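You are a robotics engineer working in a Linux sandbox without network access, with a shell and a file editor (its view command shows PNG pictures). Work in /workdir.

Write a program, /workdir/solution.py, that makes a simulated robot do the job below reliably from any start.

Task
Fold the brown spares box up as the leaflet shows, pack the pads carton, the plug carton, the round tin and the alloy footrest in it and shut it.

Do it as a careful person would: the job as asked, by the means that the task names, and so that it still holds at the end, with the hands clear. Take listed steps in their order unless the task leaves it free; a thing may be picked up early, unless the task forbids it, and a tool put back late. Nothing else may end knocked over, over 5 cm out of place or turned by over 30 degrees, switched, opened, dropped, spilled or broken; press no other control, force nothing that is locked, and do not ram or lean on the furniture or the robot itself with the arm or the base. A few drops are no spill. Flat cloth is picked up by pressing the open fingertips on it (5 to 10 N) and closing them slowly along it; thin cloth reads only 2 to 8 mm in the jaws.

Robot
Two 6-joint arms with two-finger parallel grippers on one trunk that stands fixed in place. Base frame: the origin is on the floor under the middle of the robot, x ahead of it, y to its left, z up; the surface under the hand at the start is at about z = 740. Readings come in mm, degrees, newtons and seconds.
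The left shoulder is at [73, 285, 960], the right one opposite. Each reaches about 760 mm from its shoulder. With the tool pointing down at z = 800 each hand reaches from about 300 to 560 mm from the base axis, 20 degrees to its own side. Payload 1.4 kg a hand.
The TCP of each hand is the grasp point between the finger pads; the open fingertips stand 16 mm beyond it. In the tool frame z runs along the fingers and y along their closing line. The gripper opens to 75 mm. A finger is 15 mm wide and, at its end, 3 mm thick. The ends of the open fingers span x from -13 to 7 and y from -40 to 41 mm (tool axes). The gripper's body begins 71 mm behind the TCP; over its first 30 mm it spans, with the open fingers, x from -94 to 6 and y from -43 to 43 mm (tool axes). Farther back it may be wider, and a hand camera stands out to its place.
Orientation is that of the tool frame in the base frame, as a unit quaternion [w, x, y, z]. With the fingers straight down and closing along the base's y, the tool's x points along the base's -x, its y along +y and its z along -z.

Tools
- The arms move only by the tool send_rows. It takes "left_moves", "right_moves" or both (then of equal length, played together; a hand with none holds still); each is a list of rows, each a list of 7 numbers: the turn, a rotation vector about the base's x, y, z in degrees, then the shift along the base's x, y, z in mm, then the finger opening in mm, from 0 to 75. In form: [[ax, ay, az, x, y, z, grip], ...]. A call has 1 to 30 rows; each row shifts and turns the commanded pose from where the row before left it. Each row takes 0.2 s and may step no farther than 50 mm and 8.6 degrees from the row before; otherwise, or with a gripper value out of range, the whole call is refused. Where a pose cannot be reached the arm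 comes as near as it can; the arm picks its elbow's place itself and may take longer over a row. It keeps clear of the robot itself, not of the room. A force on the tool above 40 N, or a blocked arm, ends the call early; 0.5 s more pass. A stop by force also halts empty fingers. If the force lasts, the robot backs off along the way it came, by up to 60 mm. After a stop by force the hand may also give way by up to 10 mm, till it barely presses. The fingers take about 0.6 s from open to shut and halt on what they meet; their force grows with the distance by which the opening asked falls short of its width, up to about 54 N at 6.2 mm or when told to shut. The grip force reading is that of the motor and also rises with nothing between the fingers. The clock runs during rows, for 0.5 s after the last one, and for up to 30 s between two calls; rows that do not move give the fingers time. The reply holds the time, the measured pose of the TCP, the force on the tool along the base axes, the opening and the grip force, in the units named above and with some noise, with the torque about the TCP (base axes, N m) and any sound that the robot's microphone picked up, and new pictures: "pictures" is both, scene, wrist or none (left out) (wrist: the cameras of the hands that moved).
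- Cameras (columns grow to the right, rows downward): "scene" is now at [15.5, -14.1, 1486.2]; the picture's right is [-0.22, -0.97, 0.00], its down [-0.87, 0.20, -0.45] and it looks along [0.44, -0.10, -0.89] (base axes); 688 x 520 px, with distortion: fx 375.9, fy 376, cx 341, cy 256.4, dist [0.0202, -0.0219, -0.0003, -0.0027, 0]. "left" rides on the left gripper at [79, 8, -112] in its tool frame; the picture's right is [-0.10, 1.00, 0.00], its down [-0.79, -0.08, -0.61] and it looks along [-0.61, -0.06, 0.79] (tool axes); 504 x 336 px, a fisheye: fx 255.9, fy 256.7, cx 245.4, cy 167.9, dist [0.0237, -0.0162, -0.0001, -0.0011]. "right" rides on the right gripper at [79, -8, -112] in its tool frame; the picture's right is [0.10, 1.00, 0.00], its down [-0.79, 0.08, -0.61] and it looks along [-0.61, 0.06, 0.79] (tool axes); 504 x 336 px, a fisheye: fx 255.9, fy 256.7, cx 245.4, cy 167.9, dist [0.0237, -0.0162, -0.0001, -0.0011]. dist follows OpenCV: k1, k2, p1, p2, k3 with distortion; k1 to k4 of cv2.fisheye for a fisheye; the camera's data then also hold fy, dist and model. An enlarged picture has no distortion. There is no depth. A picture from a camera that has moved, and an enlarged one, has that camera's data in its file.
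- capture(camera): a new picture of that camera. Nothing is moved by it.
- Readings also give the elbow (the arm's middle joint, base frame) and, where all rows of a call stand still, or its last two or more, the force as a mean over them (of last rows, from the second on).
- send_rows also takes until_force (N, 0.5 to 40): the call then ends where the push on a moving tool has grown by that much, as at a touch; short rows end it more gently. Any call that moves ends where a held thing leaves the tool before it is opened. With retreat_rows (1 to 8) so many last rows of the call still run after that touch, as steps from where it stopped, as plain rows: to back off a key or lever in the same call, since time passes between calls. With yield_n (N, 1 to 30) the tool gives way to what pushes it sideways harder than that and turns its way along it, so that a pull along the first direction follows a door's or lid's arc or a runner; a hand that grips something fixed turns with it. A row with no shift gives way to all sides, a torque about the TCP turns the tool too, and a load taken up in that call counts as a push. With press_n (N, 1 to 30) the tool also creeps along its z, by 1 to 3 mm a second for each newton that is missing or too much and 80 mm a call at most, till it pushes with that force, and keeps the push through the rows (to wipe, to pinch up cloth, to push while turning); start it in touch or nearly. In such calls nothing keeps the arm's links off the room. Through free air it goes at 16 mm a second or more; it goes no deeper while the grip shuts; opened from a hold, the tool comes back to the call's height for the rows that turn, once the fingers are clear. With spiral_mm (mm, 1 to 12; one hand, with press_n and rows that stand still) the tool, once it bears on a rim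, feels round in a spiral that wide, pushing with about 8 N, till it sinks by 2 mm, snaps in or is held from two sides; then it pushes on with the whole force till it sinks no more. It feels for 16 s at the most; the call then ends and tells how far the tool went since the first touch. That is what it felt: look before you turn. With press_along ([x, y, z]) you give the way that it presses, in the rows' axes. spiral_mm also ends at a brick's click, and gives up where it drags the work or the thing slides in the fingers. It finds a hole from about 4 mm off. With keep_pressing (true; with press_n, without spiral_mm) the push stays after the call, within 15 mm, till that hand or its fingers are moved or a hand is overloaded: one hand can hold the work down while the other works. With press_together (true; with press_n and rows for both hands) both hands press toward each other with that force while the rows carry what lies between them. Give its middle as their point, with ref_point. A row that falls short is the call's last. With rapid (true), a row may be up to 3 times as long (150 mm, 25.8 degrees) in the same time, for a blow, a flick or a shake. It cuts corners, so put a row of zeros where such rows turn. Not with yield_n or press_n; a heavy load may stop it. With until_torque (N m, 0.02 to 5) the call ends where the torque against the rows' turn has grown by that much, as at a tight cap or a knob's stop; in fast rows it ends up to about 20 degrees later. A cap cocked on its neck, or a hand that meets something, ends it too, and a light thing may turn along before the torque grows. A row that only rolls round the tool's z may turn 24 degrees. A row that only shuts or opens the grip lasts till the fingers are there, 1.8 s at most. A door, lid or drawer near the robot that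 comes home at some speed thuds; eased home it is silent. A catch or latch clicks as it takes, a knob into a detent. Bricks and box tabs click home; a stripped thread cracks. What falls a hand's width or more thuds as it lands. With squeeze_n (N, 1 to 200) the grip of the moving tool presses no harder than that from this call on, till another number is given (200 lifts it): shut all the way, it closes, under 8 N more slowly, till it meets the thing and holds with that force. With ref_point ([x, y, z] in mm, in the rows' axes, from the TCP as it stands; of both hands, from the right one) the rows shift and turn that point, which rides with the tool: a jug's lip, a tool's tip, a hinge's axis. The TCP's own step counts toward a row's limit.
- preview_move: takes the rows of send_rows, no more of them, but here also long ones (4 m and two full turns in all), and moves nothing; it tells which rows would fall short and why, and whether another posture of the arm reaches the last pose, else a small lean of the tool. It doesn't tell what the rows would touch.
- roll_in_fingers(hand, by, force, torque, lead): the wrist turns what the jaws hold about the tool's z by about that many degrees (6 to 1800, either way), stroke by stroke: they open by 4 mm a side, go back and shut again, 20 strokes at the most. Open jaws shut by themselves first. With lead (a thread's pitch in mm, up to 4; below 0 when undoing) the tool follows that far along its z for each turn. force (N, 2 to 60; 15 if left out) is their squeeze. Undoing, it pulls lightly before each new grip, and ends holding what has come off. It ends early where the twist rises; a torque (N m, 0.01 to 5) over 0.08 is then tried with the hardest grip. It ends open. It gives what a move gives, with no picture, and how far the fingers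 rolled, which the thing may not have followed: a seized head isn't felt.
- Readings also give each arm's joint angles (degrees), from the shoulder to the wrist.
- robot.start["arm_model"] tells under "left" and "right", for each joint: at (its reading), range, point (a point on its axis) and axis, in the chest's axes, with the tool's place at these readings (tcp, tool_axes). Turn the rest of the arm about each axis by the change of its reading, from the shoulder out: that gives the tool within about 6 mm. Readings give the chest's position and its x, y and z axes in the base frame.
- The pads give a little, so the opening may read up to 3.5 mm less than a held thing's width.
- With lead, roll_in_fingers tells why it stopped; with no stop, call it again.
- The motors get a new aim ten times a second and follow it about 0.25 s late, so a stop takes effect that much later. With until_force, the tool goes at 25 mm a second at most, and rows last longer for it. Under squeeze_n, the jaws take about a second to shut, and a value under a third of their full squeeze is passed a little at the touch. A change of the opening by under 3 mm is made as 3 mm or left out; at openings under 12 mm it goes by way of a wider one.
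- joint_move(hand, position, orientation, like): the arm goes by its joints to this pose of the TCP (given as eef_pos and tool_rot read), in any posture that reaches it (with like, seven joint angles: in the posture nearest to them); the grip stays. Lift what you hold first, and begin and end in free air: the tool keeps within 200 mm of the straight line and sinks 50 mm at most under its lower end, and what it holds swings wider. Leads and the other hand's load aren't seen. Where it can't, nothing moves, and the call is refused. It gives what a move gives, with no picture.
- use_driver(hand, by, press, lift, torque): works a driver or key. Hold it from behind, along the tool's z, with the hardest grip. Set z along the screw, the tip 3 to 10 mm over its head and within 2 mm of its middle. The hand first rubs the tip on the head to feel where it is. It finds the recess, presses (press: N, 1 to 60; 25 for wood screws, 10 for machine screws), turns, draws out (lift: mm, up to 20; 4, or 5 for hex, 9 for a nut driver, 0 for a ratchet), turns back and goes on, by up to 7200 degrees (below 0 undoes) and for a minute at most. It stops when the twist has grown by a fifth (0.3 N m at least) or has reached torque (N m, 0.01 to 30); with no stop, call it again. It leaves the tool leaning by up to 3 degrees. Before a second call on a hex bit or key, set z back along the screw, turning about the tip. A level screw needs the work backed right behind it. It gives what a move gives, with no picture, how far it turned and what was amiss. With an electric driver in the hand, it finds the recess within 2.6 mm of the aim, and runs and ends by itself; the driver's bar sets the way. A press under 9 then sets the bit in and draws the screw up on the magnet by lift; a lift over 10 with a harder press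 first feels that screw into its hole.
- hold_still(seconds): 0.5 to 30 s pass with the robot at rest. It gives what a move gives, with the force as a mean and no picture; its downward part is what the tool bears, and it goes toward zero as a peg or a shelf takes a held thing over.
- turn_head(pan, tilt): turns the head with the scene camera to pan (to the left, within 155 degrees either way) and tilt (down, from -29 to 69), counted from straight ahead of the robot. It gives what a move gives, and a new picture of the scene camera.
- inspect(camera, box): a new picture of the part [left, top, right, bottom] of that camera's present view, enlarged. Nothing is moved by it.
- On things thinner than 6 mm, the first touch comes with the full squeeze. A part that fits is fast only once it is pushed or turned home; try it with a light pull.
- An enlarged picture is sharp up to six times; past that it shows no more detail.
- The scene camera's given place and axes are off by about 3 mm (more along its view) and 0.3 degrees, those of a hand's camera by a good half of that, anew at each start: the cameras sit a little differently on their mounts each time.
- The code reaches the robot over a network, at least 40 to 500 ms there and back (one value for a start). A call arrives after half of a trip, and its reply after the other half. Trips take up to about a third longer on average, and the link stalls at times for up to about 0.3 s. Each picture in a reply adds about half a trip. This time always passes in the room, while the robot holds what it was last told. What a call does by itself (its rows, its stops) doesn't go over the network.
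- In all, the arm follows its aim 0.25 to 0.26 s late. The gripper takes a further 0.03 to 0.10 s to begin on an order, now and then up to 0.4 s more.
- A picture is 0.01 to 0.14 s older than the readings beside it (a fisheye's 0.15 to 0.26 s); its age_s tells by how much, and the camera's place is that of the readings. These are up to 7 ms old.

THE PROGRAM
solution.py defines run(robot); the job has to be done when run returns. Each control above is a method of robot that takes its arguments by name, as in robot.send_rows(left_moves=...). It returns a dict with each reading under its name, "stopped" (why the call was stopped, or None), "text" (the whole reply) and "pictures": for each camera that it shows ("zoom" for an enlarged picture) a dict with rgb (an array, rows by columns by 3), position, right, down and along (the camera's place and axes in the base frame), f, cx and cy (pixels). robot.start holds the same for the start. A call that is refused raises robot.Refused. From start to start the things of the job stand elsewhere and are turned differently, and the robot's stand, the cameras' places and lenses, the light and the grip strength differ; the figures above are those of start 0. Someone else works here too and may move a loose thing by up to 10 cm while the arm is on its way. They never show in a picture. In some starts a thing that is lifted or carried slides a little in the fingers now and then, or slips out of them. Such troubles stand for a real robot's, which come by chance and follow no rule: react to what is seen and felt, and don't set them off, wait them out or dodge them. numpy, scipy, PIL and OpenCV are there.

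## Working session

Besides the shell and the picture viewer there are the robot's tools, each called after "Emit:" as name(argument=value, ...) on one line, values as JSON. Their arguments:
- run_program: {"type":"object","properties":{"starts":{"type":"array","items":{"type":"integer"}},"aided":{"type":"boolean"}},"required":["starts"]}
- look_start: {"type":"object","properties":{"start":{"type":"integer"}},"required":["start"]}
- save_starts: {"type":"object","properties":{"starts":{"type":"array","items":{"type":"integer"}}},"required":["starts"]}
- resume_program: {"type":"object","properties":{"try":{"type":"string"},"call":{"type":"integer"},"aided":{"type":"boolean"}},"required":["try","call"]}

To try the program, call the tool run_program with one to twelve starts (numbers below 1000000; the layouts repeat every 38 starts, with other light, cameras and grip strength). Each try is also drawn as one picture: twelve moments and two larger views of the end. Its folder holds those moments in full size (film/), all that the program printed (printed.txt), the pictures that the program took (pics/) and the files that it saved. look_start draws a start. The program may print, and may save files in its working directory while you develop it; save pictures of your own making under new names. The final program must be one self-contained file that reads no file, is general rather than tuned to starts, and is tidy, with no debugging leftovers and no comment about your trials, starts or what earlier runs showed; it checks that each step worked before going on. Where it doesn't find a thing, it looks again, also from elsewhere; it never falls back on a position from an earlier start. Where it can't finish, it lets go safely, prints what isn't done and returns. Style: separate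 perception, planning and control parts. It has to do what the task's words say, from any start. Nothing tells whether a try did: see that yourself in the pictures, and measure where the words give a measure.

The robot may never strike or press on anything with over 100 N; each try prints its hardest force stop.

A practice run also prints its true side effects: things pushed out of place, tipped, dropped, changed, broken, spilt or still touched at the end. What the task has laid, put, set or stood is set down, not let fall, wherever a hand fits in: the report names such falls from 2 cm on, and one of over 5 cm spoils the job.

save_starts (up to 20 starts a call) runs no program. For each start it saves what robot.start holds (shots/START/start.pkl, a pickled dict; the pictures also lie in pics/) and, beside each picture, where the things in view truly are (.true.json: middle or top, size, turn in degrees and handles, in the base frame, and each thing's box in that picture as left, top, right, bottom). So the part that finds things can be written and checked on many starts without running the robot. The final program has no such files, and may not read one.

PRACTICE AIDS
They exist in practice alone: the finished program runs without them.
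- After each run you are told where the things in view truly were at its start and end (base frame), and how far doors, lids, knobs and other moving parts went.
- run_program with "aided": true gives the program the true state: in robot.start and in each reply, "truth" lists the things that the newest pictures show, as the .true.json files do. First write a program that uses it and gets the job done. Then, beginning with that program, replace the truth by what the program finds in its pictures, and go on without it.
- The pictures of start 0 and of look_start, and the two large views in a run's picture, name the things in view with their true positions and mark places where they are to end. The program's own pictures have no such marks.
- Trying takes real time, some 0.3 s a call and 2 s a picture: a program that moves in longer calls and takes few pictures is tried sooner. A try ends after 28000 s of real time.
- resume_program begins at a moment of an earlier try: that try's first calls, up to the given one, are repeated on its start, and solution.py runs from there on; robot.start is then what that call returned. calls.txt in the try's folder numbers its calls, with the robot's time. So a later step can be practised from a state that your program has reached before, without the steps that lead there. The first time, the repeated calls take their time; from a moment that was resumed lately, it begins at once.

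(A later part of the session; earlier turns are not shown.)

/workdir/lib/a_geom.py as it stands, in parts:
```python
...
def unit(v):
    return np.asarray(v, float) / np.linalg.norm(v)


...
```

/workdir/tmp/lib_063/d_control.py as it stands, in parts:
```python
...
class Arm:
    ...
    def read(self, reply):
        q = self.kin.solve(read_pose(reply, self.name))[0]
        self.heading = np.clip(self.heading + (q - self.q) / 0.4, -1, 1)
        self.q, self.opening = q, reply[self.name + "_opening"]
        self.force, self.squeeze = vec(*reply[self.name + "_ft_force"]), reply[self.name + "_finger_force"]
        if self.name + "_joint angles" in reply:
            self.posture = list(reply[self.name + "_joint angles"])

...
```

```bash
cd /workdir && wc -l lib/*.py && grep -n "def rake_way" -A45 lib/f_plan.py
```

```text
   263 lib/a_geom.py
   162 lib/b_model.py
   317 lib/c_vision.py
   307 lib/d_control.py
   170 lib/e_eyes.py
   325 lib/f_plan.py
   163 lib/g_hands.py
   375 lib/h_fold.py
   150 lib/i_pack.py
   126 lib/j_job.py
  2358 total
310:def rake_way(arm, thing, bench, obstacles):
311-    """The shut fingers behind a thing that cannot be taken where it lies, and their shift that brings it nearer or into the
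312-    open; None if there is no way."""
313-    standing = [hull for hull in obstacles if hull[:, 2].max() > TABLE_Z + 6]
314-    out = (thing.place - arm.kin.base) * (1, 1, 0)
315-    across = thing.pose[:3, 1] * np.sign(thing.pose[:3, 1] @ out)
316-    nearer = [-110 * (across if across @ unit(out) > 0.7 and not thing.kind.round else unit(out))] * (np.linalg.norm(out) > 480)
317-    aside = [turn(Z, thing.yaw + angle)[:, 0] * length for length in (85, 120, 150) for angle in range(0, 360, 90)]
318-    for shift in nearer + [shift for shift in aside if frees(arm, thing, shift - 11 * unit(shift), bench, standing)]:
319-        way = unit(shift)
320-        tip = thing.place - way * (((thing.place - thing.hull()) @ way).max() + 11) + Z * 11
321-        for lean, yaw in product((25, 10, 35, 42, 48, 53), (90, -90)):
322-            pose = hand(azimuth(-way) + yaw, (azimuth(out), lean), tip)
323-            if hand_fits(arm, pose, 0, standing, 2.0) and arm.margin(frame(pos=shift) @ pose) > 2:
324-                return pose, shift
325-    return None
```

```bash
cd /workdir && cat tmp/t2.py && cat tmp/build.sh && cat tmp/fake.py && cat exp/common.py exp/full.py exp/lid.py
```

```text
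exec(open('/workdir/tmp/dev.py').read())
import time
def show(job,label,*a,**k):
    def drag(spots, goal):
        t=time.time(); st=drag_stands(job.box,goal,spots,job.leaflet); t=time.time()-t
        around = job.leaflet + [slab for slab in job.box.slabs() if slab[:, 2].max() > TABLE_Z + 12]
        motion=goal.pose@inverse(job.box.pose)
        out='%s box %s goal %s %.1fs'%(label,[round(job.box[k]) for k in ('x','y','yaw')],[round(goal[k]) for k in ('x','y','yaw')],t)
        for arm,pose in st.items():
            out+=' | %s spot %s yaw %.0f lean %.0f room %.0f margin %.0f'%(arm.name[0],apply(inverse(job.box.pose)@pose,TIP)[:2].round(),azimuth(-pose[:3,0]),np.degrees(np.arccos(-pose[2,2])),clearance(arm.hulls(pose,75),around,20),min(arm.margin(raised(e,h)) for e in (pose,motion@pose) for h in (0,75)))
        if len(st)==2: out+=' apart %.0f'%clearance(*[a.hulls(p,75) for a,p in st.items()])
        print(out); raise Failure('x')
    job.drag=drag; job.park=lambda *a:None
    try: job.bring(*a,**k)
    except Failure: pass
job=ckof('runs/063_start66/ck_2_49.pkl')
for b in ((265,194,-35.2),(289,166,-36.1),(320,130,-12),(375,110,45),(397,126,18),(401,143,-31),(463,150,21),(320,24,41)):
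    job.eyes.box=job.box.changed(x=b[0],y=b[1],yaw=b[2])
    if b[0]>350: job.leaflet=[]
    show(job,'flat',375,125,40,yaw=5) if b[1]>50 else show(job,'flat',385,125,110)
for run in ('38','55'):
  for stage,args,kw,ch in ((3,(368,150,22),{},{}),(4,(372,120,22),dict(room=50),{}),(5,(400,120,22),{},{}),(6,(375,14,15),dict(yaw=2),{}),(6,(375,14,15),dict(yaw=2),dict(y=40,yaw=12)),(6,(375,14,15),dict(yaw=2),dict(y=100,yaw=-12)),(7,(372,22,20),dict(yaw=2,room=55),dict(yaw=12)),(7,(372,22,20),dict(yaw=2,room=55),dict(yaw=-9)),(7,(372,22,20),dict(yaw=2,room=55),dict(x=405,yaw=2)),(8,(380,-90,22),dict(room=30),{}),(10,(400,-90,22),{},{}),(11,(385,-90,25),{},dict(x=420))):
    job=ckof(glob.glob('runs/063_start%s/ck_%d_*'%(run,stage))[0]); job.eyes.box=job.box.changed(**ch)
    show(job,'st%d'%stage,*args,**kw)
job=ckof(glob.glob('runs/063_start49/ck_13_*')[0])
job.things['plug carton']=Thing(PLUG,536,-292,-85)
for n in ('plug carton','alloy footrest'):
    t=time.time(); r=rake_way(job.right,job.things[n],job.bench,job.obstacles(job.right,n)); print(n,r and (apply(r[0],TIP).round(),r[1].round()),time.time()-t)
job=ckof(glob.glob('runs/063_start49/ck_1_*')[0]); n='alloy footrest'
for k,v in (('pads carton',(356,-304,90)),('round tin',(436,-306,0)),('plug carton',(503,-300,90))): job.things[k]=Thing(KINDS[k],*v)
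t=time.time(); r=rake_way(job.right,job.things[n],job.bench,job.obstacles(job.right,n)); print(n,r and (apply(r[0],TIP).round(),r[1].round(),r[0].round(2)),time.time()-t)
print([len(packing_places(job.box,k,True)) for k in KINDS.values()])
#!/bin/bash
# usage: build.sh experiment.py [checkpoint.pkl ...]
cd /workdir; cat lib/[a-k]_*.py exp/common.py $1 > solution.py
shift
if [ -n "$1" ]; then python3 -c "
import base64,zlib,sys
print('CK =',repr([base64.b64encode(zlib.compress(open(f,'rb').read())).decode() for f in sys.argv[1:]]))" "$@" >> solution.py; fi
python3 -m py_compile solution.py
"""dry run of solution.py against an ideal robot: catches plain bugs, reach failures and collisions between the arms"""
import sys,pickle,os,numpy as np,cv2,json,time
sys.path.insert(0,'/workdir/tmp')
N=int(sys.argv[1]); os.makedirs(f'/tmp/dry{N}',exist_ok=True); os.chdir(f'/tmp/dry{N}')
exec(compile(open('/workdir/solution.py').read(),'solution.py','exec'))
class Fake:
    class Refused(Exception): pass
    def __init__(s,n):
        s.start=pickle.load(open(f'/workdir/shots/{n}/start.pkl','rb'))
        T={t['name']:t for c in ('left','right','scene') for t in json.load(open(f'/workdir/shots/{n}/pics/000_{c}.true.json'))['things']}
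        t=T['brown spares box']; s.box=Box(*t['centre'][:2],t['yaw']); s.t=0; s.calls=0; s.pics=0
        s.things={k:Thing(KINDS[k],*T[k]['centre'][:2],T[k]['yaw']) if k in T else Thing(KINDS[k],300,-420,90) for k in KINDS}
        s.pose={h:read_pose(s.start,h) for h in ('left','right')}; s.open={h:75. for h in s.pose}
        s.mount={h:inverse(s.pose[h])@View(s.start['pictures'][h]).given for h in s.pose}
        s.scene=dict(s.start['pictures']['scene']); s.held=None; s.job=None; s.warned={}
    def reply(s,**pics):
        r=dict(t=round(s.t,1),stopped=None,text='',pictures=pics); s.calls+=1; s.pics+=len(pics)
        for h,T in s.pose.items():
            x,y,z,w=Rotation.from_matrix(T[:3,:3]).as_quat()
            r.update({h+'_eef_pos':T[:3,3].tolist(),h+'_tool_rot':[w,x,y,z],h+'_opening':s.open[h],h+'_ft_force':[0,0,0],h+'_finger_force':5,h+'_joint angles':[0]*7})
        return r
    def cam(s,camera):
        if camera=='scene': return s.scene
        T=s.pose[camera]@s.mount[camera]
        return dict(s.start['pictures'][camera],position=T[:3,3],right=T[:3,0],down=T[:3,1],along=T[:3,2])
    def capture(s,camera): s.t+=.5; return s.reply(**{camera:s.cam(camera)})
    def turn_head(s,pan,tilt): return s.capture('scene')
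    def inspect(s,camera,box): s.t+=.5; return s.reply(zoom=s.cam(camera))
    def warn(s,what,d):
        f=sys._getframe(); names=[]
        while f: names.append(f.f_code.co_name); f=f.f_back
        key=what,'<'.join([n for n in names if n not in ('warn','send_rows','g','play','move','move_both','check','attempt','dev_run','run','<module>','<lambda>')][:3])
        s.warned[key]=min(d,s.warned.get(key,99))
    def check(s,h):
        j=s.job; H={a.name:a.hulls(s.pose[a.name],s.open[a.name]) for a in j.rig.arms}
        d=clearance(H['left'],H['right'],15.)
        if d<15: s.warn('arms',d)
        d=clearance(H[h],j.leaflet,10.)
        if d<10:
            k=int(np.argmin([clearance([x],j.leaflet,10.) for x in H[h]])); s.warn('leaflet %s part %d boxx %d %s'%(h,k,j.box['x'],'nearup' if j.box['far']>50 and (j.box['near']<60 or 50<j.box['far_wing'] and j.box['near_wing']<60) else ''),d)
        d=clearance(H[h][2:],[t.hull() for k,t in s.things.items() if k!=s.held],6.)
        if d<6: s.warn('things',d)
        if j.box:
            for n in PANELS:
                d=clearance(H[h][2:],j.box.slabs([n]),4.)
                if d<4: s.warn(n,d)
        d=min(x[:,2].min() for x in H[h][2:])-740
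        if d<8: s.warn('bench',d)
    def send_rows(s,left_moves=None,right_moves=None,**k):
        s.sq=k.get('squeeze_n',getattr(s,'sq',200)); n=len(left_moves or right_moves); assert n<=30
        for i in range(n):
          for h,rows in (('left',left_moves),('right',right_moves)):
            if not rows: continue
            r=rows[i]; assert np.linalg.norm(r[:3])<=8.6 and np.linalg.norm(r[3:6])<=50 and 0<=r[6]<=75,r
            s.pose[h]=frame(turn(r[:3])@s.pose[h][:3,:3],s.pose[h][:3,3]+r[3:6]); s.open[h]=max(r[6],2 if s.t>0 and any(f in ('tuck_ear','lift_lid') for f in (sys._getframe(k).f_code.co_name for k in range(2,10))) else 0)+(20 if h=='left' and s.sq<20 and 0<r[6]<55 and s.calls%3==0 else 0)
            if h=='right':
                for key,t in s.things.items():
                    w=t.kind.size[1]; d=s.pose[h][:3,3]-t.place
                    if s.held is None and s.sq==18 and r[6]<w and np.linalg.norm(d[:2])<40 and d[2]<30: s.held=key; s.rel=inverse(s.pose[h])@t.pose
                    if s.held==key:
                        P=s.pose[h]@s.rel; s.things[key]=Thing(t.kind,*P[:2,3],np.degrees(np.arctan2(P[1,0],P[0,0]))); s.things[key].place[2]=P[2,3]
                        if r[6]>w: s.held=None
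                        else: s.open[h]=w
                    elif r[6]<1 and d[2]<30 and clearance(hull:=[apply(s.pose[h],p) for p in hand_parts(0)[:2]],[t.hull()],1.)<.5: t.place[:2]+=r[3:5]
            if CHECK and i%2==0: s.check(h)
        s.t+=.2*n+.8; return s.reply()
    def joint_move(s,hand,position,orientation,like=None):
        w,x,y,z=orientation; s.pose[hand]=frame(Rotation.from_quat([x,y,z,w]).as_matrix(),position); s.t+=1.5; return s.reply()
    def hold_still(s,seconds): s.t+=seconds; return s.reply()
CHECK=len(sys.argv)>2
f=Fake(N)
def look(s,a,**k):
    s.box=s.box.changed(**{n:min(hi,dict(inner=46,flap=58,back=s.box['back']).get(n,max(72,s.box[n]))) for n,(lo,hi) in k.items()}); f.t+=.5; f.pics+=1; return True
def level_on(s,box): s.box=f.box; return True
def find(s,view,kind,xr,yr,others):
    t=f.things[kind.name]; return Thing(kind,*t.place[:2],t.yaw,CARD*s.box.holds(t.place))
Eyes.look=look; Eyes.review=lambda s,**k: True; Eyes.level_on=level_on; Eyes.find=find
seen=lambda *a: None; overhang=lambda *a: 0.; find_box=lambda *a: (f.box,1.)
BENCH={11:(303,-395),24:(247,-401),18:(215,-403),17:(247,-450),26:(247,-450),33:(247,-450),35:(247,-450)}
find_bench=lambda v: BENCH.get(N,(215,-450))
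STOCK=pickle.load(open('/workdir/tmp/stock.pkl','rb'))
find_leaflet=lambda v: STOCK[N][0] if N in STOCK else [apply(frame(pos=({28:532,12:608}.get(N,690),30,740)),LEAFLET)]
init=Worker.__init__
def init2(s,r): init(s,r); f.job=s
Worker.__init__=init2
FRICTION_LAG[:]=0; STIFFNESS[:]=1e5; WRIST_DELAY[:]=0; PoseError.TYPICAL[:]=0
t0=time.time(); run(f); print(N,'dry run ended: t',round(f.t),'calls',f.calls,'pics',f.pics,'cpu',round(time.time()-t0),'stage',getattr(f.job,'stage',0), 'leaflet',f.job.leaflet and f.job.leaflet[0][:2,:2].round().tolist())
for k,d in f.warned.items():
  if k[0] not in PANELS and k[0]!='bench': print('  near',k,round(d,1))


# ---------------------------------------------------------------- development helpers
import json, time
np.set_printoptions(linewidth=220, suppress=True, precision=1)
LOGF = open('log.txt', 'w')
SHORT = {'left side':'near','right side':'far','left front ear':'near_front','right front ear':'far_front','left back ear':'near_back','right back ear':'far_back','front wall':'front','wall top':'top','inner wall':'inner','back wall':'back','lid':'lid','lid flap':'flap','left lid wing':'near_wing','right lid wing':'far_wing'}
def log(*a):
    LOGF.write(' '.join(str(x) for x in a) + '\n'); LOGF.flush()
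ITEMS = {'pads carton': 'pads', 'plug carton': 'plug', 'round tin': 'tin', 'alloy footrest': 'rest'}
def truth_of(reply):
    t = reply.get('truth') or []
    if isinstance(t, dict): t = t.get('things', [])
    out = {}
    for x in t:
        n = x['name']
        if n == 'brown spares box': out['box'] = (*x['centre'], x['yaw'], x['tilt'])
        elif n in ITEMS: out[ITEMS[n]] = (*x['centre'], x['yaw'], x['tilt'])
        elif n[17:] in SHORT: out[SHORT[n[17:]]] = x['now']
    return out
LAST = {}
TRUTH = {}
def tell(rig, tag, arm=None, ref=None, at=(1.5, 0, 16)):
    s = f"[{rig.reply.get('t')}] {tag}"
    if arm is not None and arm.name + '_moment' in rig.reply:
        dq = arm.kin.solve(arm.aim)[0] - arm.q; J = arm.kin.jacobian(arm.q)
        tau = -(np.degrees(J[:3].T @ arm.force) / 1000 + J[3:].T @ vec(*rig.reply[arm.name + '_moment']))
        with open('joints.txt', 'a') as f: f.write('%-22s dq %s tau %s lead %s trim %s\n' % (tag, dq.round(1), np.array2string(tau, precision=2), arm.lead.round(1), arm.trim.round(1)))
    if arm is not None:
        ref = inverse(ref) if ref is not None else np.eye(4)
        tip = apply(ref @ arm.pose, at)
        s += f" {arm.name[0]} g {arm.opening} gF {rig.reply.get(arm.name + '_finger_force'):.0f} tip {tip.round()} off {(tip - apply(ref @ arm.goal, at)).round()} rot {rotvec(arm.pose[:3, :3] @ arm.goal[:3, :3].T).round()} F {arm.force.round()} lag %.0f/%.0f" % distance(arm.aim, arm.kin.forward(arm.q))
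    T = truth_of(rig.reply); TRUTH.update(T)
    new = {k: v for k, v in T.items() if np.abs(np.subtract(v, LAST.get(k, 0))).max() > (2.01 if k in ITEMS.values() else 1.5)}; LAST.update(new)
    text = rig.reply.get('text') or ''
    if rig.reply.get('stopped') or tag.strip()[:4] in ('palm', 'home', 'shut'):
        with open('stops.txt', 'a') as f: f.write(tag + '\n' + text[:2500] + '\n')
    log(s.replace('. ', ' ').replace('.]', ']').replace('  ', ' '), '|', ' '.join(f'{k}={v:.0f}' if np.ndim(v) == 0 else (k if k != 'box' else '') + '(%d %d %d %d %d)' % v for k, v in new.items()), (rig.reply.get('stopped') or '').split(' (the read')[0].split('; the comm')[0].replace('stopped in ', 'STOP ').replace('the force on the tool passed its limit at', 'F').replace('the arm was ', ''))
def seen(eyes, arm, ok, names=()):
    b = eyes.box; T = TRUTH; t = T.get('box', (0,) * 5)
    log('   look', arm.name[0] if arm else 'HEAD', ok, '#%d' % getattr(eyes.robot, 'calls', 0), 'n', eyes.fit.count, 'sup %.2f' % eyes.fit.support, 'chi %.0f' % LAST.get('chi', (0,))[0], 'box %.0f %.0f %.1f (%d %d %d)' % (b['x'], b['y'], b['yaw'], t[0], t[1], t[3]), ' '.join('%s %.0f(%.0f)' % (k, b[k], T.get(k, 0)) for k in PANELS if k in names or abs(b[k] - T.get(k, b[k])) > 12))

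import pickle, base64, io, zlib, os
class Counted:
    def __init__(self, robot, calls=0): self._r, self.calls, self.start, self.Refused = robot, calls, robot.start, robot.Refused
    def __getattr__(self, name):
        f = getattr(self._r, name)
        def g(*a, **k):
            self.calls += 1
            r = f(*a, **k)
            for line in (r.get('text') or '').split('\n'):
                if any(w in line.lower() for w in ('sound', 'click', 'thud', 'heard', 'micro')): log('   SOUND', line[:120])
            return r
        return g
def _flat(o, seen):
    if isinstance(o, Counted): return ('@robot',)
    if type(o).__name__ in ('function', 'Fit'): return None
    if isinstance(o, np.ndarray): return None if o.size > 50000 else o
    if globals().get(type(o).__name__) is type(o):
        if id(o) in seen: return ('@ref', id(o))
        seen.add(id(o)); return ('@obj', id(o), type(o).__name__, _flat(o.__dict__, seen))
    if isinstance(o, dict): return {k: _flat(v, seen) for k, v in o.items()}
    if isinstance(o, (list, tuple)): return type(o)(_flat(v, seen) for v in o)
    return o
def _unflat(o, seen, robot):
    if isinstance(o, tuple) and o and isinstance(o[0], str) and o[0][:1] == '@':
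        if o[0] == '@robot': return robot
        if o[0] == '@ref': return seen[o[1]]
        x = seen[o[1]] = object.__new__(globals()[o[2]]); x.__dict__.update(_unflat(o[3], seen, robot)); return x
    if isinstance(o, dict): return {k: _unflat(v, seen, robot) for k, v in o.items()}
    if isinstance(o, (list, tuple)): return type(o)(_unflat(v, seen, robot) for v in o)
    return o
def checkpoint(name, job):
    robot = job.rig.robot
    open(f'ck_{name}_{robot.calls}.pkl', 'wb').write(pickle.dumps((robot.calls, _flat(job, set())))); log('CHECKPOINT', name, robot.calls)
def restore(robot):
    robot = Counted(robot)
    saved = [pickle.loads(zlib.decompress(base64.b64decode(c))) for c in CK]
    saved = [(calls, _unflat(job, {}, robot)) for calls, job in saved]
    robot.calls, job = min(saved, key=lambda s: abs(s[1].rig.reply['t'] - robot.start.get('t', s[1].rig.reply['t'])) + np.abs(np.subtract(s[1].rig.reply.get('left_eef_pos', 0), robot.start.get('left_eef_pos', 0))).sum())
    log('restored', robot.calls, job.rig.reply['t'], robot.start.get('t'))
    job.rig.take(robot.capture(camera='scene'))
    for a in job.rig.arms: a.__dict__.setdefault('stand_room', 8.0)
    if not hasattr(job.eyes, 'known'):
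        job.eyes.known = set()
        if job.stage >= 12: job.eyes.expect(**LOCKED, near_wing=94.0, far_wing=94.0, near_back=92.0, far_back=92.0, flap=58.0)
    return job
CK = None
def peek(job, cam, point, half=22):
    """zoom of a wrist camera round a world point"""
    v = View(dict(job.rig.robot.start['pictures'][cam.name])) if cam.name in job.rig.robot.start.get('pictures', {}) else None
    c = apply(inverse(cam.pose @ cam.mount), point); r = np.hypot(*c[:2]); t = np.arctan2(r, c[2])
    px = vec(250, 168) + 256 * t * c[:2] / r
    job.rig.robot.inspect(camera=cam.name, box=[int(np.clip(px[0] - 1.5 * half, 0, 503 - 3 * half)), int(np.clip(px[1] - half, 0, 335 - 2 * half)), int(np.clip(px[0] + 1.5 * half, 3 * half, 503)), int(np.clip(px[1] + half, 2 * half, 335))])

def sync(job, *names):
    T = {}
    for x in job.rig.take(job.rig.robot.capture(camera='scene')).get('truth') or []:
        if x['name'][17:] in SHORT: T[SHORT[x['name'][17:]]] = x['now']
    job.eyes.box = job.box.changed(**{n: T[n] for n in names if n in T}); log('sync', {n: round(T[n]) for n in names if n in T})

def dev_run(robot, last=99):
    import traceback
    job = restore(robot) if CK and robot.start.get("t", 0) > 1 else Job(Counted(robot))
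    steps = job.steps()
    while getattr(job, 'stage', 0) < min(last, len(steps)):
        name, step = steps[getattr(job, 'stage', 0)]; log('STEP', name, job.rig.reply.get('t'))
        if not job.attempt(step): log('GAVE UP', name); break
        job.stage = getattr(job, 'stage', 0) + 1; checkpoint(str(job.stage), job)
    job.attempt(job.let_go); tell(job.rig, 'end')
    return job
def run(robot):
    dev_run(robot)
def run(robot):
    job = restore(robot)
    stance, count = lid_stance, [0]
    def once(box, lid, *a):
        if lid == 73 and not count[0]:
            count[0] = 1
            raise Failure("forced")
        return stance(box, lid, *a)
    globals()['lid_stance'] = once
    job.attempt(job.close, 2)
    job.attempt(job.let_go); job.rig.take(job.rig.robot.hold_still(seconds=10)); tell(job.rig, 'end')
```

```bash
cd /workdir && python3 - <<'E'
p='lib/f_plan.py'; s=open(p).read()
s=s.replace("""    nearer = [-110 * (across if across @ unit(out) > 0.7 and not thing.kind.round else unit(out))] * (np.linalg.norm(out) > 480)
""","""    inward = -across if across @ unit(out) > 0.7 and not thing.kind.round else -unit(out)
    nearer = [110 * inward] if np.linalg.norm(out) > 480 else []
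""")
open(p,'w').write(s)
E
python3 tmp/t2.py 2>&1 | tail -8 | cut -c1-260; tmp/build.sh exp/lid.py runs/056_start23/ck_16_615.pkl
```

```text
st11 box [420, -91, -2] goal [385, -90, -2] 0.1s | l spot [-10. 215.] yaw -60 lean 0 room 20 margin 30
plug carton (array([ 541., -345.,  751.]), array([-7., 85.,  0.])) 0.09234976768493652
alloy footrest (array([ 590., -304.,  751.]), array([-110.,   -2.,    0.])) 0.21892166137695312
alloy footrest (array([715., -46., 751.]), array([-92., -60.,   0.]), array([[  0.5,  -0.6,   0.6, 704.4],
       [ -0.9,  -0.5,   0.2, -48.6],
       [  0.1,  -0.7,  -0.7, 762.7],
       [  0. ,   0. ,   0. ,   1. ]])) 0.5998439788818359
[152, 192, 208, 120]
```

```bash
cd /workdir && cat lib/h_fold.py
```

```text
# ======================================================================
# The job: folding
# ======================================================================

class Folder(Worker):
    """Folds the blank up."""

    def stroke(self, arm, jaw, inset, start, lean):
        """The outer pad bears on the panel's edge and carries it up while the hand rolls inward over its heel."""
        steps = []
        for angle in np.linspace(-3, lean, int(lean / 3.5) + 1)[1:]:
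            heel = np.interp(angle, (5, 20), (inset, 3))
            span = jaw.span(angle, heel, start)
            steps.append(jaw.standing(angle, heel, span, 17 - angle / 10, grip=min(arm.grip, span - 15), inward=2))
        self.bear(arm, steps, 22 - lean / 12, speed=70)
        tell(self.rig, " lever %d %.0f" % (lean, span), arm, jaw.frame, jaw.heel(arm.opening))  # dev

    def pinch(self, arm, jaw, inset, lean):
        """Shut the jaws on the half raised panel and bend it far past upright."""
        path = zip(np.linspace(inset, 5, 5), np.linspace(arm.opening - 6, 0, 5))
        self.bear(arm, [jaw.standing(0, u, max(g, 3), 10, grip=g) for u, g in path] + [jaw.standing(0, 5, 3, 10, wait=0.6)],
                  10, squeeze_n=200)
        tell(self.rig, " pinch", arm, jaw.frame, jaw.heel(arm.opening))  # dev
        steps = [jaw.standing(a, 5, 3, 10 + a / 15) for a in np.linspace(0, lean, 8)]
        for step, angle in zip(steps, np.linspace(0, lean, 8)):
            step.push[3:] += jaw.axis * crease_moment(90 + angle, jaw.length) / 1000
        self.bear(arm, steps + steps[-1:] * 2, 14, speed=100)
        tell(self.rig, " bent %d" % lean, arm, jaw.frame, jaw.heel(arm.opening))  # dev

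    def lever(self, arm, jaw, start, lean, bend, dip, touch):
        """Stand across the crease and work the panel further up. At a flat panel the hand leans by dip, so that the outer
        fingertip is on the bench, and slides it up to the edge under the press touch. Returns whether the jaws got the panel
        by its faces."""
        wide = min(75.0, jaw.depth + 24)
        inset = min(13.0, wide - jaw.depth - 7)
        half = inset + 0.42 * jaw.depth - 3
        span = max(half, jaw.span(0, inset, start))
        flat, press = start < 12, 22 if start < 30 else 14
        dip = dip if flat else -1.5
        self.rig.move(arm, jaw.standing(dip, inset, wide, height=60, grip=wide), jaw.standing(dip, inset, wide, height=12), speed=110)
        if flat:
            snug = jaw.standing(dip, inset + 2, span, touch - 2, grip=span, wait=0.6, both=True, inward=4)
            self.bear(arm, [jaw.standing(dip, inset, wide, 3, wait=0.6, both=True)] * 2 + [snug] * 2, touch, speed=40)
            tell(self.rig, " snug %g" % touch, arm, jaw.frame, jaw.heel(arm.opening))  # dev
        self.bear(arm, [jaw.standing(dip, inset, arm.grip, force, wait=0.6, both=flat) for force in (4, press - 5, press - 5)],
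                  press, speed=40)
        self.bear(arm, [jaw.standing(dip, inset, span, press - 5, grip=half, wait=0.8, both=flat)] * 2, press, squeeze_n=18)
        tell(self.rig, " shut %g" % dip, arm, jaw.frame, jaw.heel(arm.opening))  # dev
        pinched = start > 15 and arm.opening < half + 9
        if pinched:
            self.pinch(arm, jaw, inset, min(lean, bend))
        else:
            self.stroke(arm, jaw, inset, start, min(lean, 42) if start < 5 else lean)
        now, inset, wide = np.degrees(np.arcsin(jaw.frame[:3, 0] @ arm.goal[:3, 2])), 6, 40 if pinched else min(wide, 68)
        self.rig.move(arm, jaw.standing(now, inset, wide, min(8.0, -arm.push[2]), grip=wide, wait=0.8), squeeze_n=200)
        self.rig.hold_measured([arm], 8)
        self.rig.move(arm, jaw.standing(min(now, 10 if pinched else 30), inset, wide, height=12),
                      jaw.standing(0, inset + 6, wide, height=50), jaw.standing(0, 25, 75, height=75, grip=75), speed=130, free=True)
        return pinched

    def crease(self, name, along, camera, place, tilt=0.0, bend=58, least=55, room=12.0):
        """With the box at this place, lever a flat panel up till the jaws can take it, and bend it that far past upright,
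        so that it stays at least that steep. tilt helps the wrist with that last bend."""
        arm, pinched = self.left, False
        for n in range(14):
            if self.box[name] >= least + 12 * (not pinched):
                return
            self.bring(*place, 22, room=room)
            self.park(self.right)
            stance = name, along, camera, tilt * (self.box[name] > 30)
            above = Straddle(self.box, *stance).standing(0, 25, 75, height=75).pose
            if max(distance(arm.goal, above)[0] / 30, distance(arm.goal, above)[1] / 10) > 1:
                self.travel(arm, above, 75)
                self.look(arm)
            jaw, start = Straddle(self.box, *stance), self.box[name]
            across = [other for other in ("far", "far_wing") if other != name and self.box[other] > 30 and name.startswith("near")]
            obstacles = self.leaflet + self.box.slabs([panel for other in across for panel in carried(other)])
            lean = jaw.greatest_lean(arm, 58 if start > 30 and bend > 20 else 48, obstacles)
            pinched = self.lever(arm, jaw, start, lean, bend, *((-5, 6), (-5, 18), (-3.5, 5), (-6.5, 10))[n % 4])
            tell(self.rig, name)  # dev
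            self.eyes.touched()
            self.look(arm, **{name: (0, 90 if pinched else min(90, start + 48))})
        raise Failure("the %s panel does not stay up" % name)

    def flatten(self, name, along, spot, press):
        """While the right hand holds the blank at the spot, lay a raised panel over as far as it goes, so that it keeps square."""
        arm, jaw = self.left, Straddle(self.box, name, along, Y)
        reach, outward = jaw.depth - 9, jaw.frame[:3, 0]

        def touch(angle, lean, force):
            pose = jaw.pose(lean, reach * cosd(angle) + 2 * sind(angle), reach * sind(angle) + 3, jaw.heel(0))
            return Step(pose, 0, force * (Z * cosd(angle) - outward * sind(angle)))
        first = jaw.pose(4, reach * cosd(min(self.box[name], 80)) + 16, reach - 4, jaw.heel(0))
        self.travel(arm, raised(first, 40), 0)
        self.hold(self.right, self.box.pose @ hand(0, (90, 28), (*spot, CARD)), 20)
        self.rig.move(arm, first, touch(90, 2, 1), touch(110, -3, 2), touch(128, -9, 4), touch(144, -15, 5), speed=90)
        tell(self.rig, " over", arm, jaw.frame, jaw.heel(0))  # dev
        self.bear(arm, [touch(152, -18, force) for force in (press / 2, *[press - 5] * 4)], press,
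                  along=-Z * 0.92 - outward * 0.39, speed=40)
        tell(self.rig, " pressed", arm, jaw.frame, jaw.heel(0))  # dev
        self.rig.hold_measured([arm], 8)
        self.rig.move(arm, touch(125, -9, 1), touch(100, 0, 0), raised(touch(75, 4, 0).pose, 15), raised(first, 45), speed=120)
        self.lift_off(self.right)
        tell(self.rig, name)  # dev

    def stand_up(self, name, along, spot, press, square):
        """Set a side or a wing upright: crease it, then lay it over."""
        near, y = name.startswith("near"), 120 if PANELS[name].parent == "floor" else -90
        if near:
            self.crease(name, along, Y, (max(400.0, self.bench[0] + 110), y), tilt=20)
        else:
            self.crease(name, along, Y, (372, y), room=50)
        self.flatten(name, along + 22 * (y < 0), spot, press)
        self.eyes.expect(**{name: square})
        self.travel(self.left, Straddle(self.box, name, along + 45, Y).pose(0, -88, 92, TIP))
        self.look(self.left, **{name: (40, square + 10)})
        if self.box[name] < square - 16:
            raise Failure("the %s panel does not keep square" % name)
        self.eyes.expect(**{name: square})

    def ear_stance(self, arm, name):
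        """The way of taking an ear that leaves the arm the most room throughout."""
        holder = self.rig.other(arm)
        around = holder.hulls(holder.goal, 0) + self.leaflet

        def merit(stance):
            poses = [ear_grip(self.box, name, angle, *stance).pose for angle in (12, 40, 75, 110, 152)]
            return min(min(2 * arm.margin(pose), clearance(arm.hulls(pose, 30), around))
                       for pose in poses + [raised(poses[0], 45), raised(poses[2], 45)]) - abs(stance[1]) / 2
        stance = max(((sense, tilt) for sense in (1, -1) for tilt in (0, 14, -14, 22, -22)), key=merit)
        log("  stance", stance, round(merit(stance)))  # dev
        return stance

    def tuck_ear(self, arm, name):
        """Take an ear by its faces and turn it far past square; a front ear that stands out would drag on the front wall."""
        stance, folds = self.ear_stance(arm, name), {}

        def grip(angle):
            return ear_grip(self.box, name, max(12, angle), *stance)
        for _ in range(3):
            self.travel(arm, raised(grip(self.box[name]).pose, 45), 68)
            self.look(arm, **folds)
            start = grip(self.box[name]).pose
            most = max([150] + [angle for angle in (155, 160, 165) if name.endswith("front") and arm.margin(grip(angle).pose) > 2])
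            self.rig.move(arm, raised(start, 35), start, speed=90, free=True)
            self.rig.move(arm, Step(start, 0, wait=0.8))
            tell(self.rig, " got " + name, arm, self.box.pose)  # dev
            if arm.opening > 1:
                self.rig.move(arm, *(grip(a) for a in (*range(30, most + 1, 15), most) if a > self.box[name]), speed=130)
                tell(self.rig, " turned %d " % most + name, arm, self.box.pose)  # dev
            turned = arm.opening > 1 and distance(arm.pose, grip(most).pose)[1] < 25
            if turned:
                self.rig.move(arm, *(grip(angle).pose for angle in range(most - 15, most - 76, -15)), speed=130)
            self.rig.move(arm, Step(arm.goal, 34, wait=0.6), raised(arm.goal, 50), speed=130)
            tell(self.rig, " left " + name)  # dev
            if turned:
                return self.eyes.expect(**{name: 0.52 * most})
            folds = {PANELS[name].parent: (54, 90), name: (-12, 80)}
        raise Failure("the %s ear does not stay in" % name)

    def flatten_ear(self, arm, name):
        """Press a back ear flat on its side, so that it keeps square: the back wall would jam on one that stands out."""
        sweep, shut, leave = ear_fold(self.box, name)
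        self.travel(arm, sweep[0].pose, sweep[0].grip)
        self.rig.move(arm, *sweep[1:], speed=70)
        tell(self.rig, " swept " + name, arm, self.box.pose)  # dev
        self.rig.move(arm, *shut, squeeze_n=18)
        tell(self.rig, " flat " + name, arm, self.box.pose)  # dev
        flat = arm.opening < 13
        self.rig.move(arm, *leave, speed=90, squeeze_n=200)
        tell(self.rig, " left " + name)  # dev
        if not flat:
            raise Failure("the %s ear has not gone flat" % name)
        self.eyes.expect(**{name: 92.0})

    def tuck_ears(self, arm, names, spot):
        """One hand holds the blank down at the spot while the other turns two ears in."""
        holder, names = self.rig.other(arm), [name for name in names if name not in self.done]
        if names:
            self.travel(arm, self.box.pose @ hand(0, (90 * holder.side, 35), (0, 190 * arm.side, 110)), 68)
            self.hold(holder, self.box.pose @ hand(0, (90 * arm.side, 25), (*spot, CARD)), 20)
            for name in names:
                if self.box[name] < 60:
                    self.tuck_ear(arm, name)
                if name.endswith("back"):
                    self.flatten_ear(arm, name)
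                self.done.add(name)
            self.lift_off(holder)

    def raise_front(self):
        """Bend the front wall's crease, so that the wall stays half raised."""
        arm = self.right
        self.travel(arm, front_wedge(self.box)[0].pose, 0)
        self.hold(self.left, self.box.pose @ hand(0, (-90, 20), (-35, 42, CARD)), 20)
        self.look(arm)
        stop = self.rig.move(arm, *front_wedge(self.box), speed=80)
        tell(self.rig, " raised")  # dev
        self.eyes.expect(front=42.0)
        if stop:
            raise Failure("the fingers did not get under the front wall")

    def roll_over(self, arm, steps):
        """Roll the strip down over the ears; where it jams on them, ease off and go again. Returns whether it is down."""
        for _ in range(3):
            self.rig.follow(arm, steps, within=7)
            tell(self.rig, " rolled z %.0f" % (arm.point(TIP)[2] - TABLE_Z), arm, self.rig.ref)  # dev
            if arm.point(TIP)[2] < TABLE_Z + 47:
                return True
            self.rig.move(arm, Step(raised(steps[0].pose, 12), steps[0].grip, wait=1.0), speed=80)
        return False

    def lock(self, arm):
        """With the double wall in the jaws, bear on it with the palm, and vary the squeeze till the tabs find their slots."""
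        tip, self.rig.heard = np.maximum(arm.point(TIP), vec(-np.inf, -np.inf, TABLE_Z + 17)), ""
        self.rig.insist(arm, Step(arm.goal, 0, arm.push, wait=0.6), squeeze_n=9)
        self.rig.insist(arm, hem_press(self.box, tip, 66, 0), speed=70)
        self.rig.insist(arm, hem_press(self.box, tip, 58, 6), speed=70)
        height = np.clip(arm.point(PALM)[2] - TABLE_Z, 58, 70) - 8
        tell(self.rig, " palm 6 z %.0f" % (height + 8), arm, self.rig.ref)  # dev
        for press, squeeze in ((14, 9), (21, 9), (25, 9), (25, 4), (22, 200), (25, 8), (27, 3), (22, 200), (27, 13), (22, 200), (27, 5)):
            self.rig.insist(arm, hem_press(self.box, tip, height, press), speed=70, squeeze_n=squeeze)
            tell(self.rig, " palm %d/%d z %.0f" % (press, squeeze, arm.point(PALM)[2] - TABLE_Z), arm, self.rig.ref)  # dev
            if "click" in self.rig.heard:
                break
        self.rig.insist(arm, hem_press(self.box, tip, height + 8, 0))
        self.rig.move(arm, hem_press(self.box, tip, height + 12, 0, 30), squeeze_n=200)

    def roll_front(self):
        """Stand the front wall up, roll its top and inner wall over the ears and press the tabs in."""
        arm = self.right
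        first = front_roll(self.box)[0][0]
        self.travel(arm, first.pose, first.grip)
        if not self.holder:
            self.hold(self.left, self.box.pose @ hand(0, (-90, 20), (-35, 42, CARD)), 20)
        self.look(arm, front=(0, 70))
        if self.box["front"] < 22:
            raise Failure("the front wall does not stay up")
        enter, rise, roll, shut = front_roll(self.box)
        self.rig.ref = Straddle(self.box, "front", 0, -X).frame  # dev
        if self.rig.move(arm, *enter, *rise, speed=80):
            raise Failure("the jaws did not get over the front wall")
        tell(self.rig, " risen", arm, self.rig.ref)  # dev
        if self.roll_over(arm, roll):
            self.rig.follow(arm, shut, speed=40, within=9)
            self.rig.insist(arm, Step(arm.goal, 0, arm.push, wait=0.8))
            tell(self.rig, " squeezed", arm, self.rig.ref)  # dev
            if 6 < arm.opening < 13:
                self.lock(arm)
        self.rig.move(arm, Step(arm.goal, 36 if arm.opening < 38 else 75, wait=0.6), raised(arm.goal, 70), speed=100, loose=True)
        self.lift_off(self.left)
        tell(self.rig, "front")  # dev

    def press_home(self):
        """Press the double wall's top down from above, so that the tabs go in all the way."""
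        arm = self.right
        self.travel(arm, self.box.pose @ hand(90, (0, 0), (0, -83, 95)), 30)
        self.look(arm)
        top = self.box.pose @ hand(90, (0, 0), (0, -83, 56))
        self.rig.move(arm, raised(top, 25), raised(top, 6), speed=70, free=True)
        for press in (4, 20, 33):
            self.rig.move(arm, Step(top, push=-Z * press, wait=0.4), speed=50)
            tell(self.rig, " hem %d" % press, arm, self.box.pose)  # dev
            if arm.point(TIP)[2] < TABLE_Z + 45:
                break
        self.rig.move(arm, top, raised(top, 45), speed=100)
        tell(self.rig, "hem")  # dev

    def lift_lid(self):
        """Take the lid by its flap and bend the back wall's crease so far that a hand fits under the lid."""
        arm = self.left

        def grip(back, bend=0):
            return flap_grip(self.box, back, self.box["lid"] + bend)
        self.travel(arm, drawn_back(grip(self.box["back"]), 55), 40)
        self.look(arm, flap=(30, 75))
        start = self.box["back"]
        self.rig.move(arm, drawn_back(grip(start), 40), grip(start), speed=80, free=True)
        self.rig.move(arm, Step(grip(start), 0, wait=0.8))
        tell(self.rig, " got flap", arm, self.box.pose)  # dev
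        if arm.opening > 1:
            lift = [Step(grip(back, min(9, back / 2)), push=Z * 1.5) for back in range(8, 49, 8) if back > start]
            self.rig.move(arm, *takewhile(lambda step: arm.margin(step.pose) > 2, lift), speed=110)
            tell(self.rig, " lifted", arm, self.box.pose)  # dev
            self.rig.move(arm, grip(30, 4), grip(21), speed=110)
        self.rig.move(arm, Step(arm.goal, 40, wait=0.6), drawn_back(arm.goal, 55), speed=110)
        tell(self.rig, " let go")  # dev

    def push_lid(self, *rows):
        """Waypoints for the shut fingers that go under the raised lid and then follow it: folds, reach, lean and push."""
        low = max(4.0, self.box["back"] - 14)
        first = frame(pos=self.box.pose[:3, 1] * 75) @ lid_touch(self.box, low, 0, 150, -55).pose
        self.travel(self.left, first, 0)
        return [lid_touch(self.box, back, max(lid, self.box["lid"]), *touch) for back, lid, *touch in
                ((low, 0, 150, -55), *(row for row in rows if row[0] > low + 10))]

    def raise_back(self):
        """Stand the back wall upright, and let it down again as far as it springs."""
        arm = self.left
        self.hold(self.right, self.box.pose @ hand(0, (90, 25), (-20, -20, CARD)), 15)
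        if self.box["back"] < 12:
            self.lift_lid()
            self.eyes.expect(back=20.0)
            self.look(arm, back=(0, 40))
        if self.box["back"] > 6:
            path = self.push_lid((30, 6, 135, -55), (50, 8, 115, -50), (70, 9, 105, -48, 2), (93, 12, 100, -48, 2))
            self.rig.move(arm, *path, speed=110)
            tell(self.rig, " upright", arm)  # dev
            self.rig.move(arm, *(lid_touch(self.box, back, 0, reach, -50, 0) for back, reach in ((70, 105), (48, 115), (30, 140))),
                          speed=130)
            self.rig.move(arm, frame(pos=self.box.pose[:3, 1] * 70) @ arm.goal)
            self.eyes.expect(back=44.0)
        self.lift_off(self.right)
        tell(self.rig, "back")  # dev

    def lower_lid(self):
        """While the right hand steadies the box, the left stands the back wall up and brings the lid half down."""
        box, path = self.box, []
        if box["back"] + box["lid"] < 110:
            path = self.push_lid((50, 8, 110, -48), (70, 10, 95, -48, 1.5, 36), (92, 12, 86, -48, 2.4, 72), (92, 30, 86, -48, 2.8, 72))
        else:
            self.travel(self.left, drawn_back(lid_stance(box, 41, 0, 0).pose, 55), 72)
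        self.hold(self.right, over_front(box, -16, 60).pose, 12)
        self.rig.move(self.left, *path, lid_stance(box, 41, 2.5, 3), lid_stance(box, 50, 3, 2.5), speed=90)
        tell(self.rig, " half", self.left, box.pose)  # dev
        self.rig.hold_measured([self.right], 8)
        self.holder = None
        self.rig.move(self.right, over_front(box, 15, 78), over_front(box, 45, 90), speed=130)

    def steer_flap(self, deeper):
        """The back of the right finger bends the flap well in by its edge; its tip then rides down on the flap's face as the
        left hand lowers the lid. Returns whether the lid came down, with the flap inside the front wall."""
        left, right, box, back = self.left, self.right, self.box, self.box.pose[:3, 1]
        self.rig.move_both({left: [lid_stance(box, 64, 3.5, 1.5)], right: [over_front(box, 40, 80, -15)]}, speed=90, free=True)
        tell(self.rig, " low", left, box.pose)  # dev
        seat, extra = left.miss, 0.0
        for lid, down, u, z, lean, push in FLAP_WAY:
            for _ in range(3):
                if self.rig.move_both({left: [lid_stance(box, lid, down, push + 0.5)],
                                       right: [over_front(box, u - deeper, z, lean, push + extra)]}, speed=50):
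                    raise Failure("the hands were stopped at the lid")
                short = max(0.0, (left.miss - seat) @ back) - right.miss @ back
                extra = np.clip(extra + 0.15 * short, -3, 5)
                tell(self.rig, " flap %d/%d short %.0f extra %.1f" % (lid, u, short, extra), right, box.pose)  # dev
                tell(self.rig, "   left", left, box.pose)  # dev
                if short < 4 or lid > 75:
                    break
            if (left.miss - seat)[2] > 4.5:
                self.rig.move_both({left: [lid_stance(box, 64, 8, 4)], right: [over_front(box, -16, 72, -25, 4)]}, speed=50)
                tell(self.rig, " back up", left, box.pose)  # dev
                return False
        out = frame(pos=right.miss) @ right.goal
        self.rig.move_both({left: [lid_stance(box, 83, 8, 2.5, 55)] * 2,
                            right: [frame(pos=back * -14 + Z * 6) @ out, frame(pos=back * -50 + Z * 20) @ out]}, speed=50)
        tell(self.rig, " out", left, box.pose)  # dev
        if np.linalg.norm(left.miss - seat) > 11:
            raise Failure("the flap has come down outside the front wall")
        return True

    def shut_lid(self):
        """Bring the lid down with its flap inside the front wall, and press it home."""
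        self.lower_lid()
        if not any(self.steer_flap(deeper) for deeper in (0, 5, -3)):
            raise Failure("the flap does not go inside the front wall")
        box, right = self.box, self.right
        self.rig.move(right, over_front(box, 30, 115, -50), over_front(box, -25, 108, -35), speed=110, free=True)
        for press in (3, 7, 13):
            self.rig.move(right, *[over_front(box, -25, 56, -35, 0, press)] * 2, speed=40)
            tell(self.rig, " home %d" % press, right, box.pose)  # dev
            if right.miss[2] < 0.5:
                break
        self.rig.move(self.left, self.left.goal, drawn_back(self.left.goal, 60), speed=70)
        self.rig.move(right, over_front(box, -25, 58, -35), over_front(box, -10, 120, -35), speed=60)
        tell(self.rig, "shut")  # dev
```

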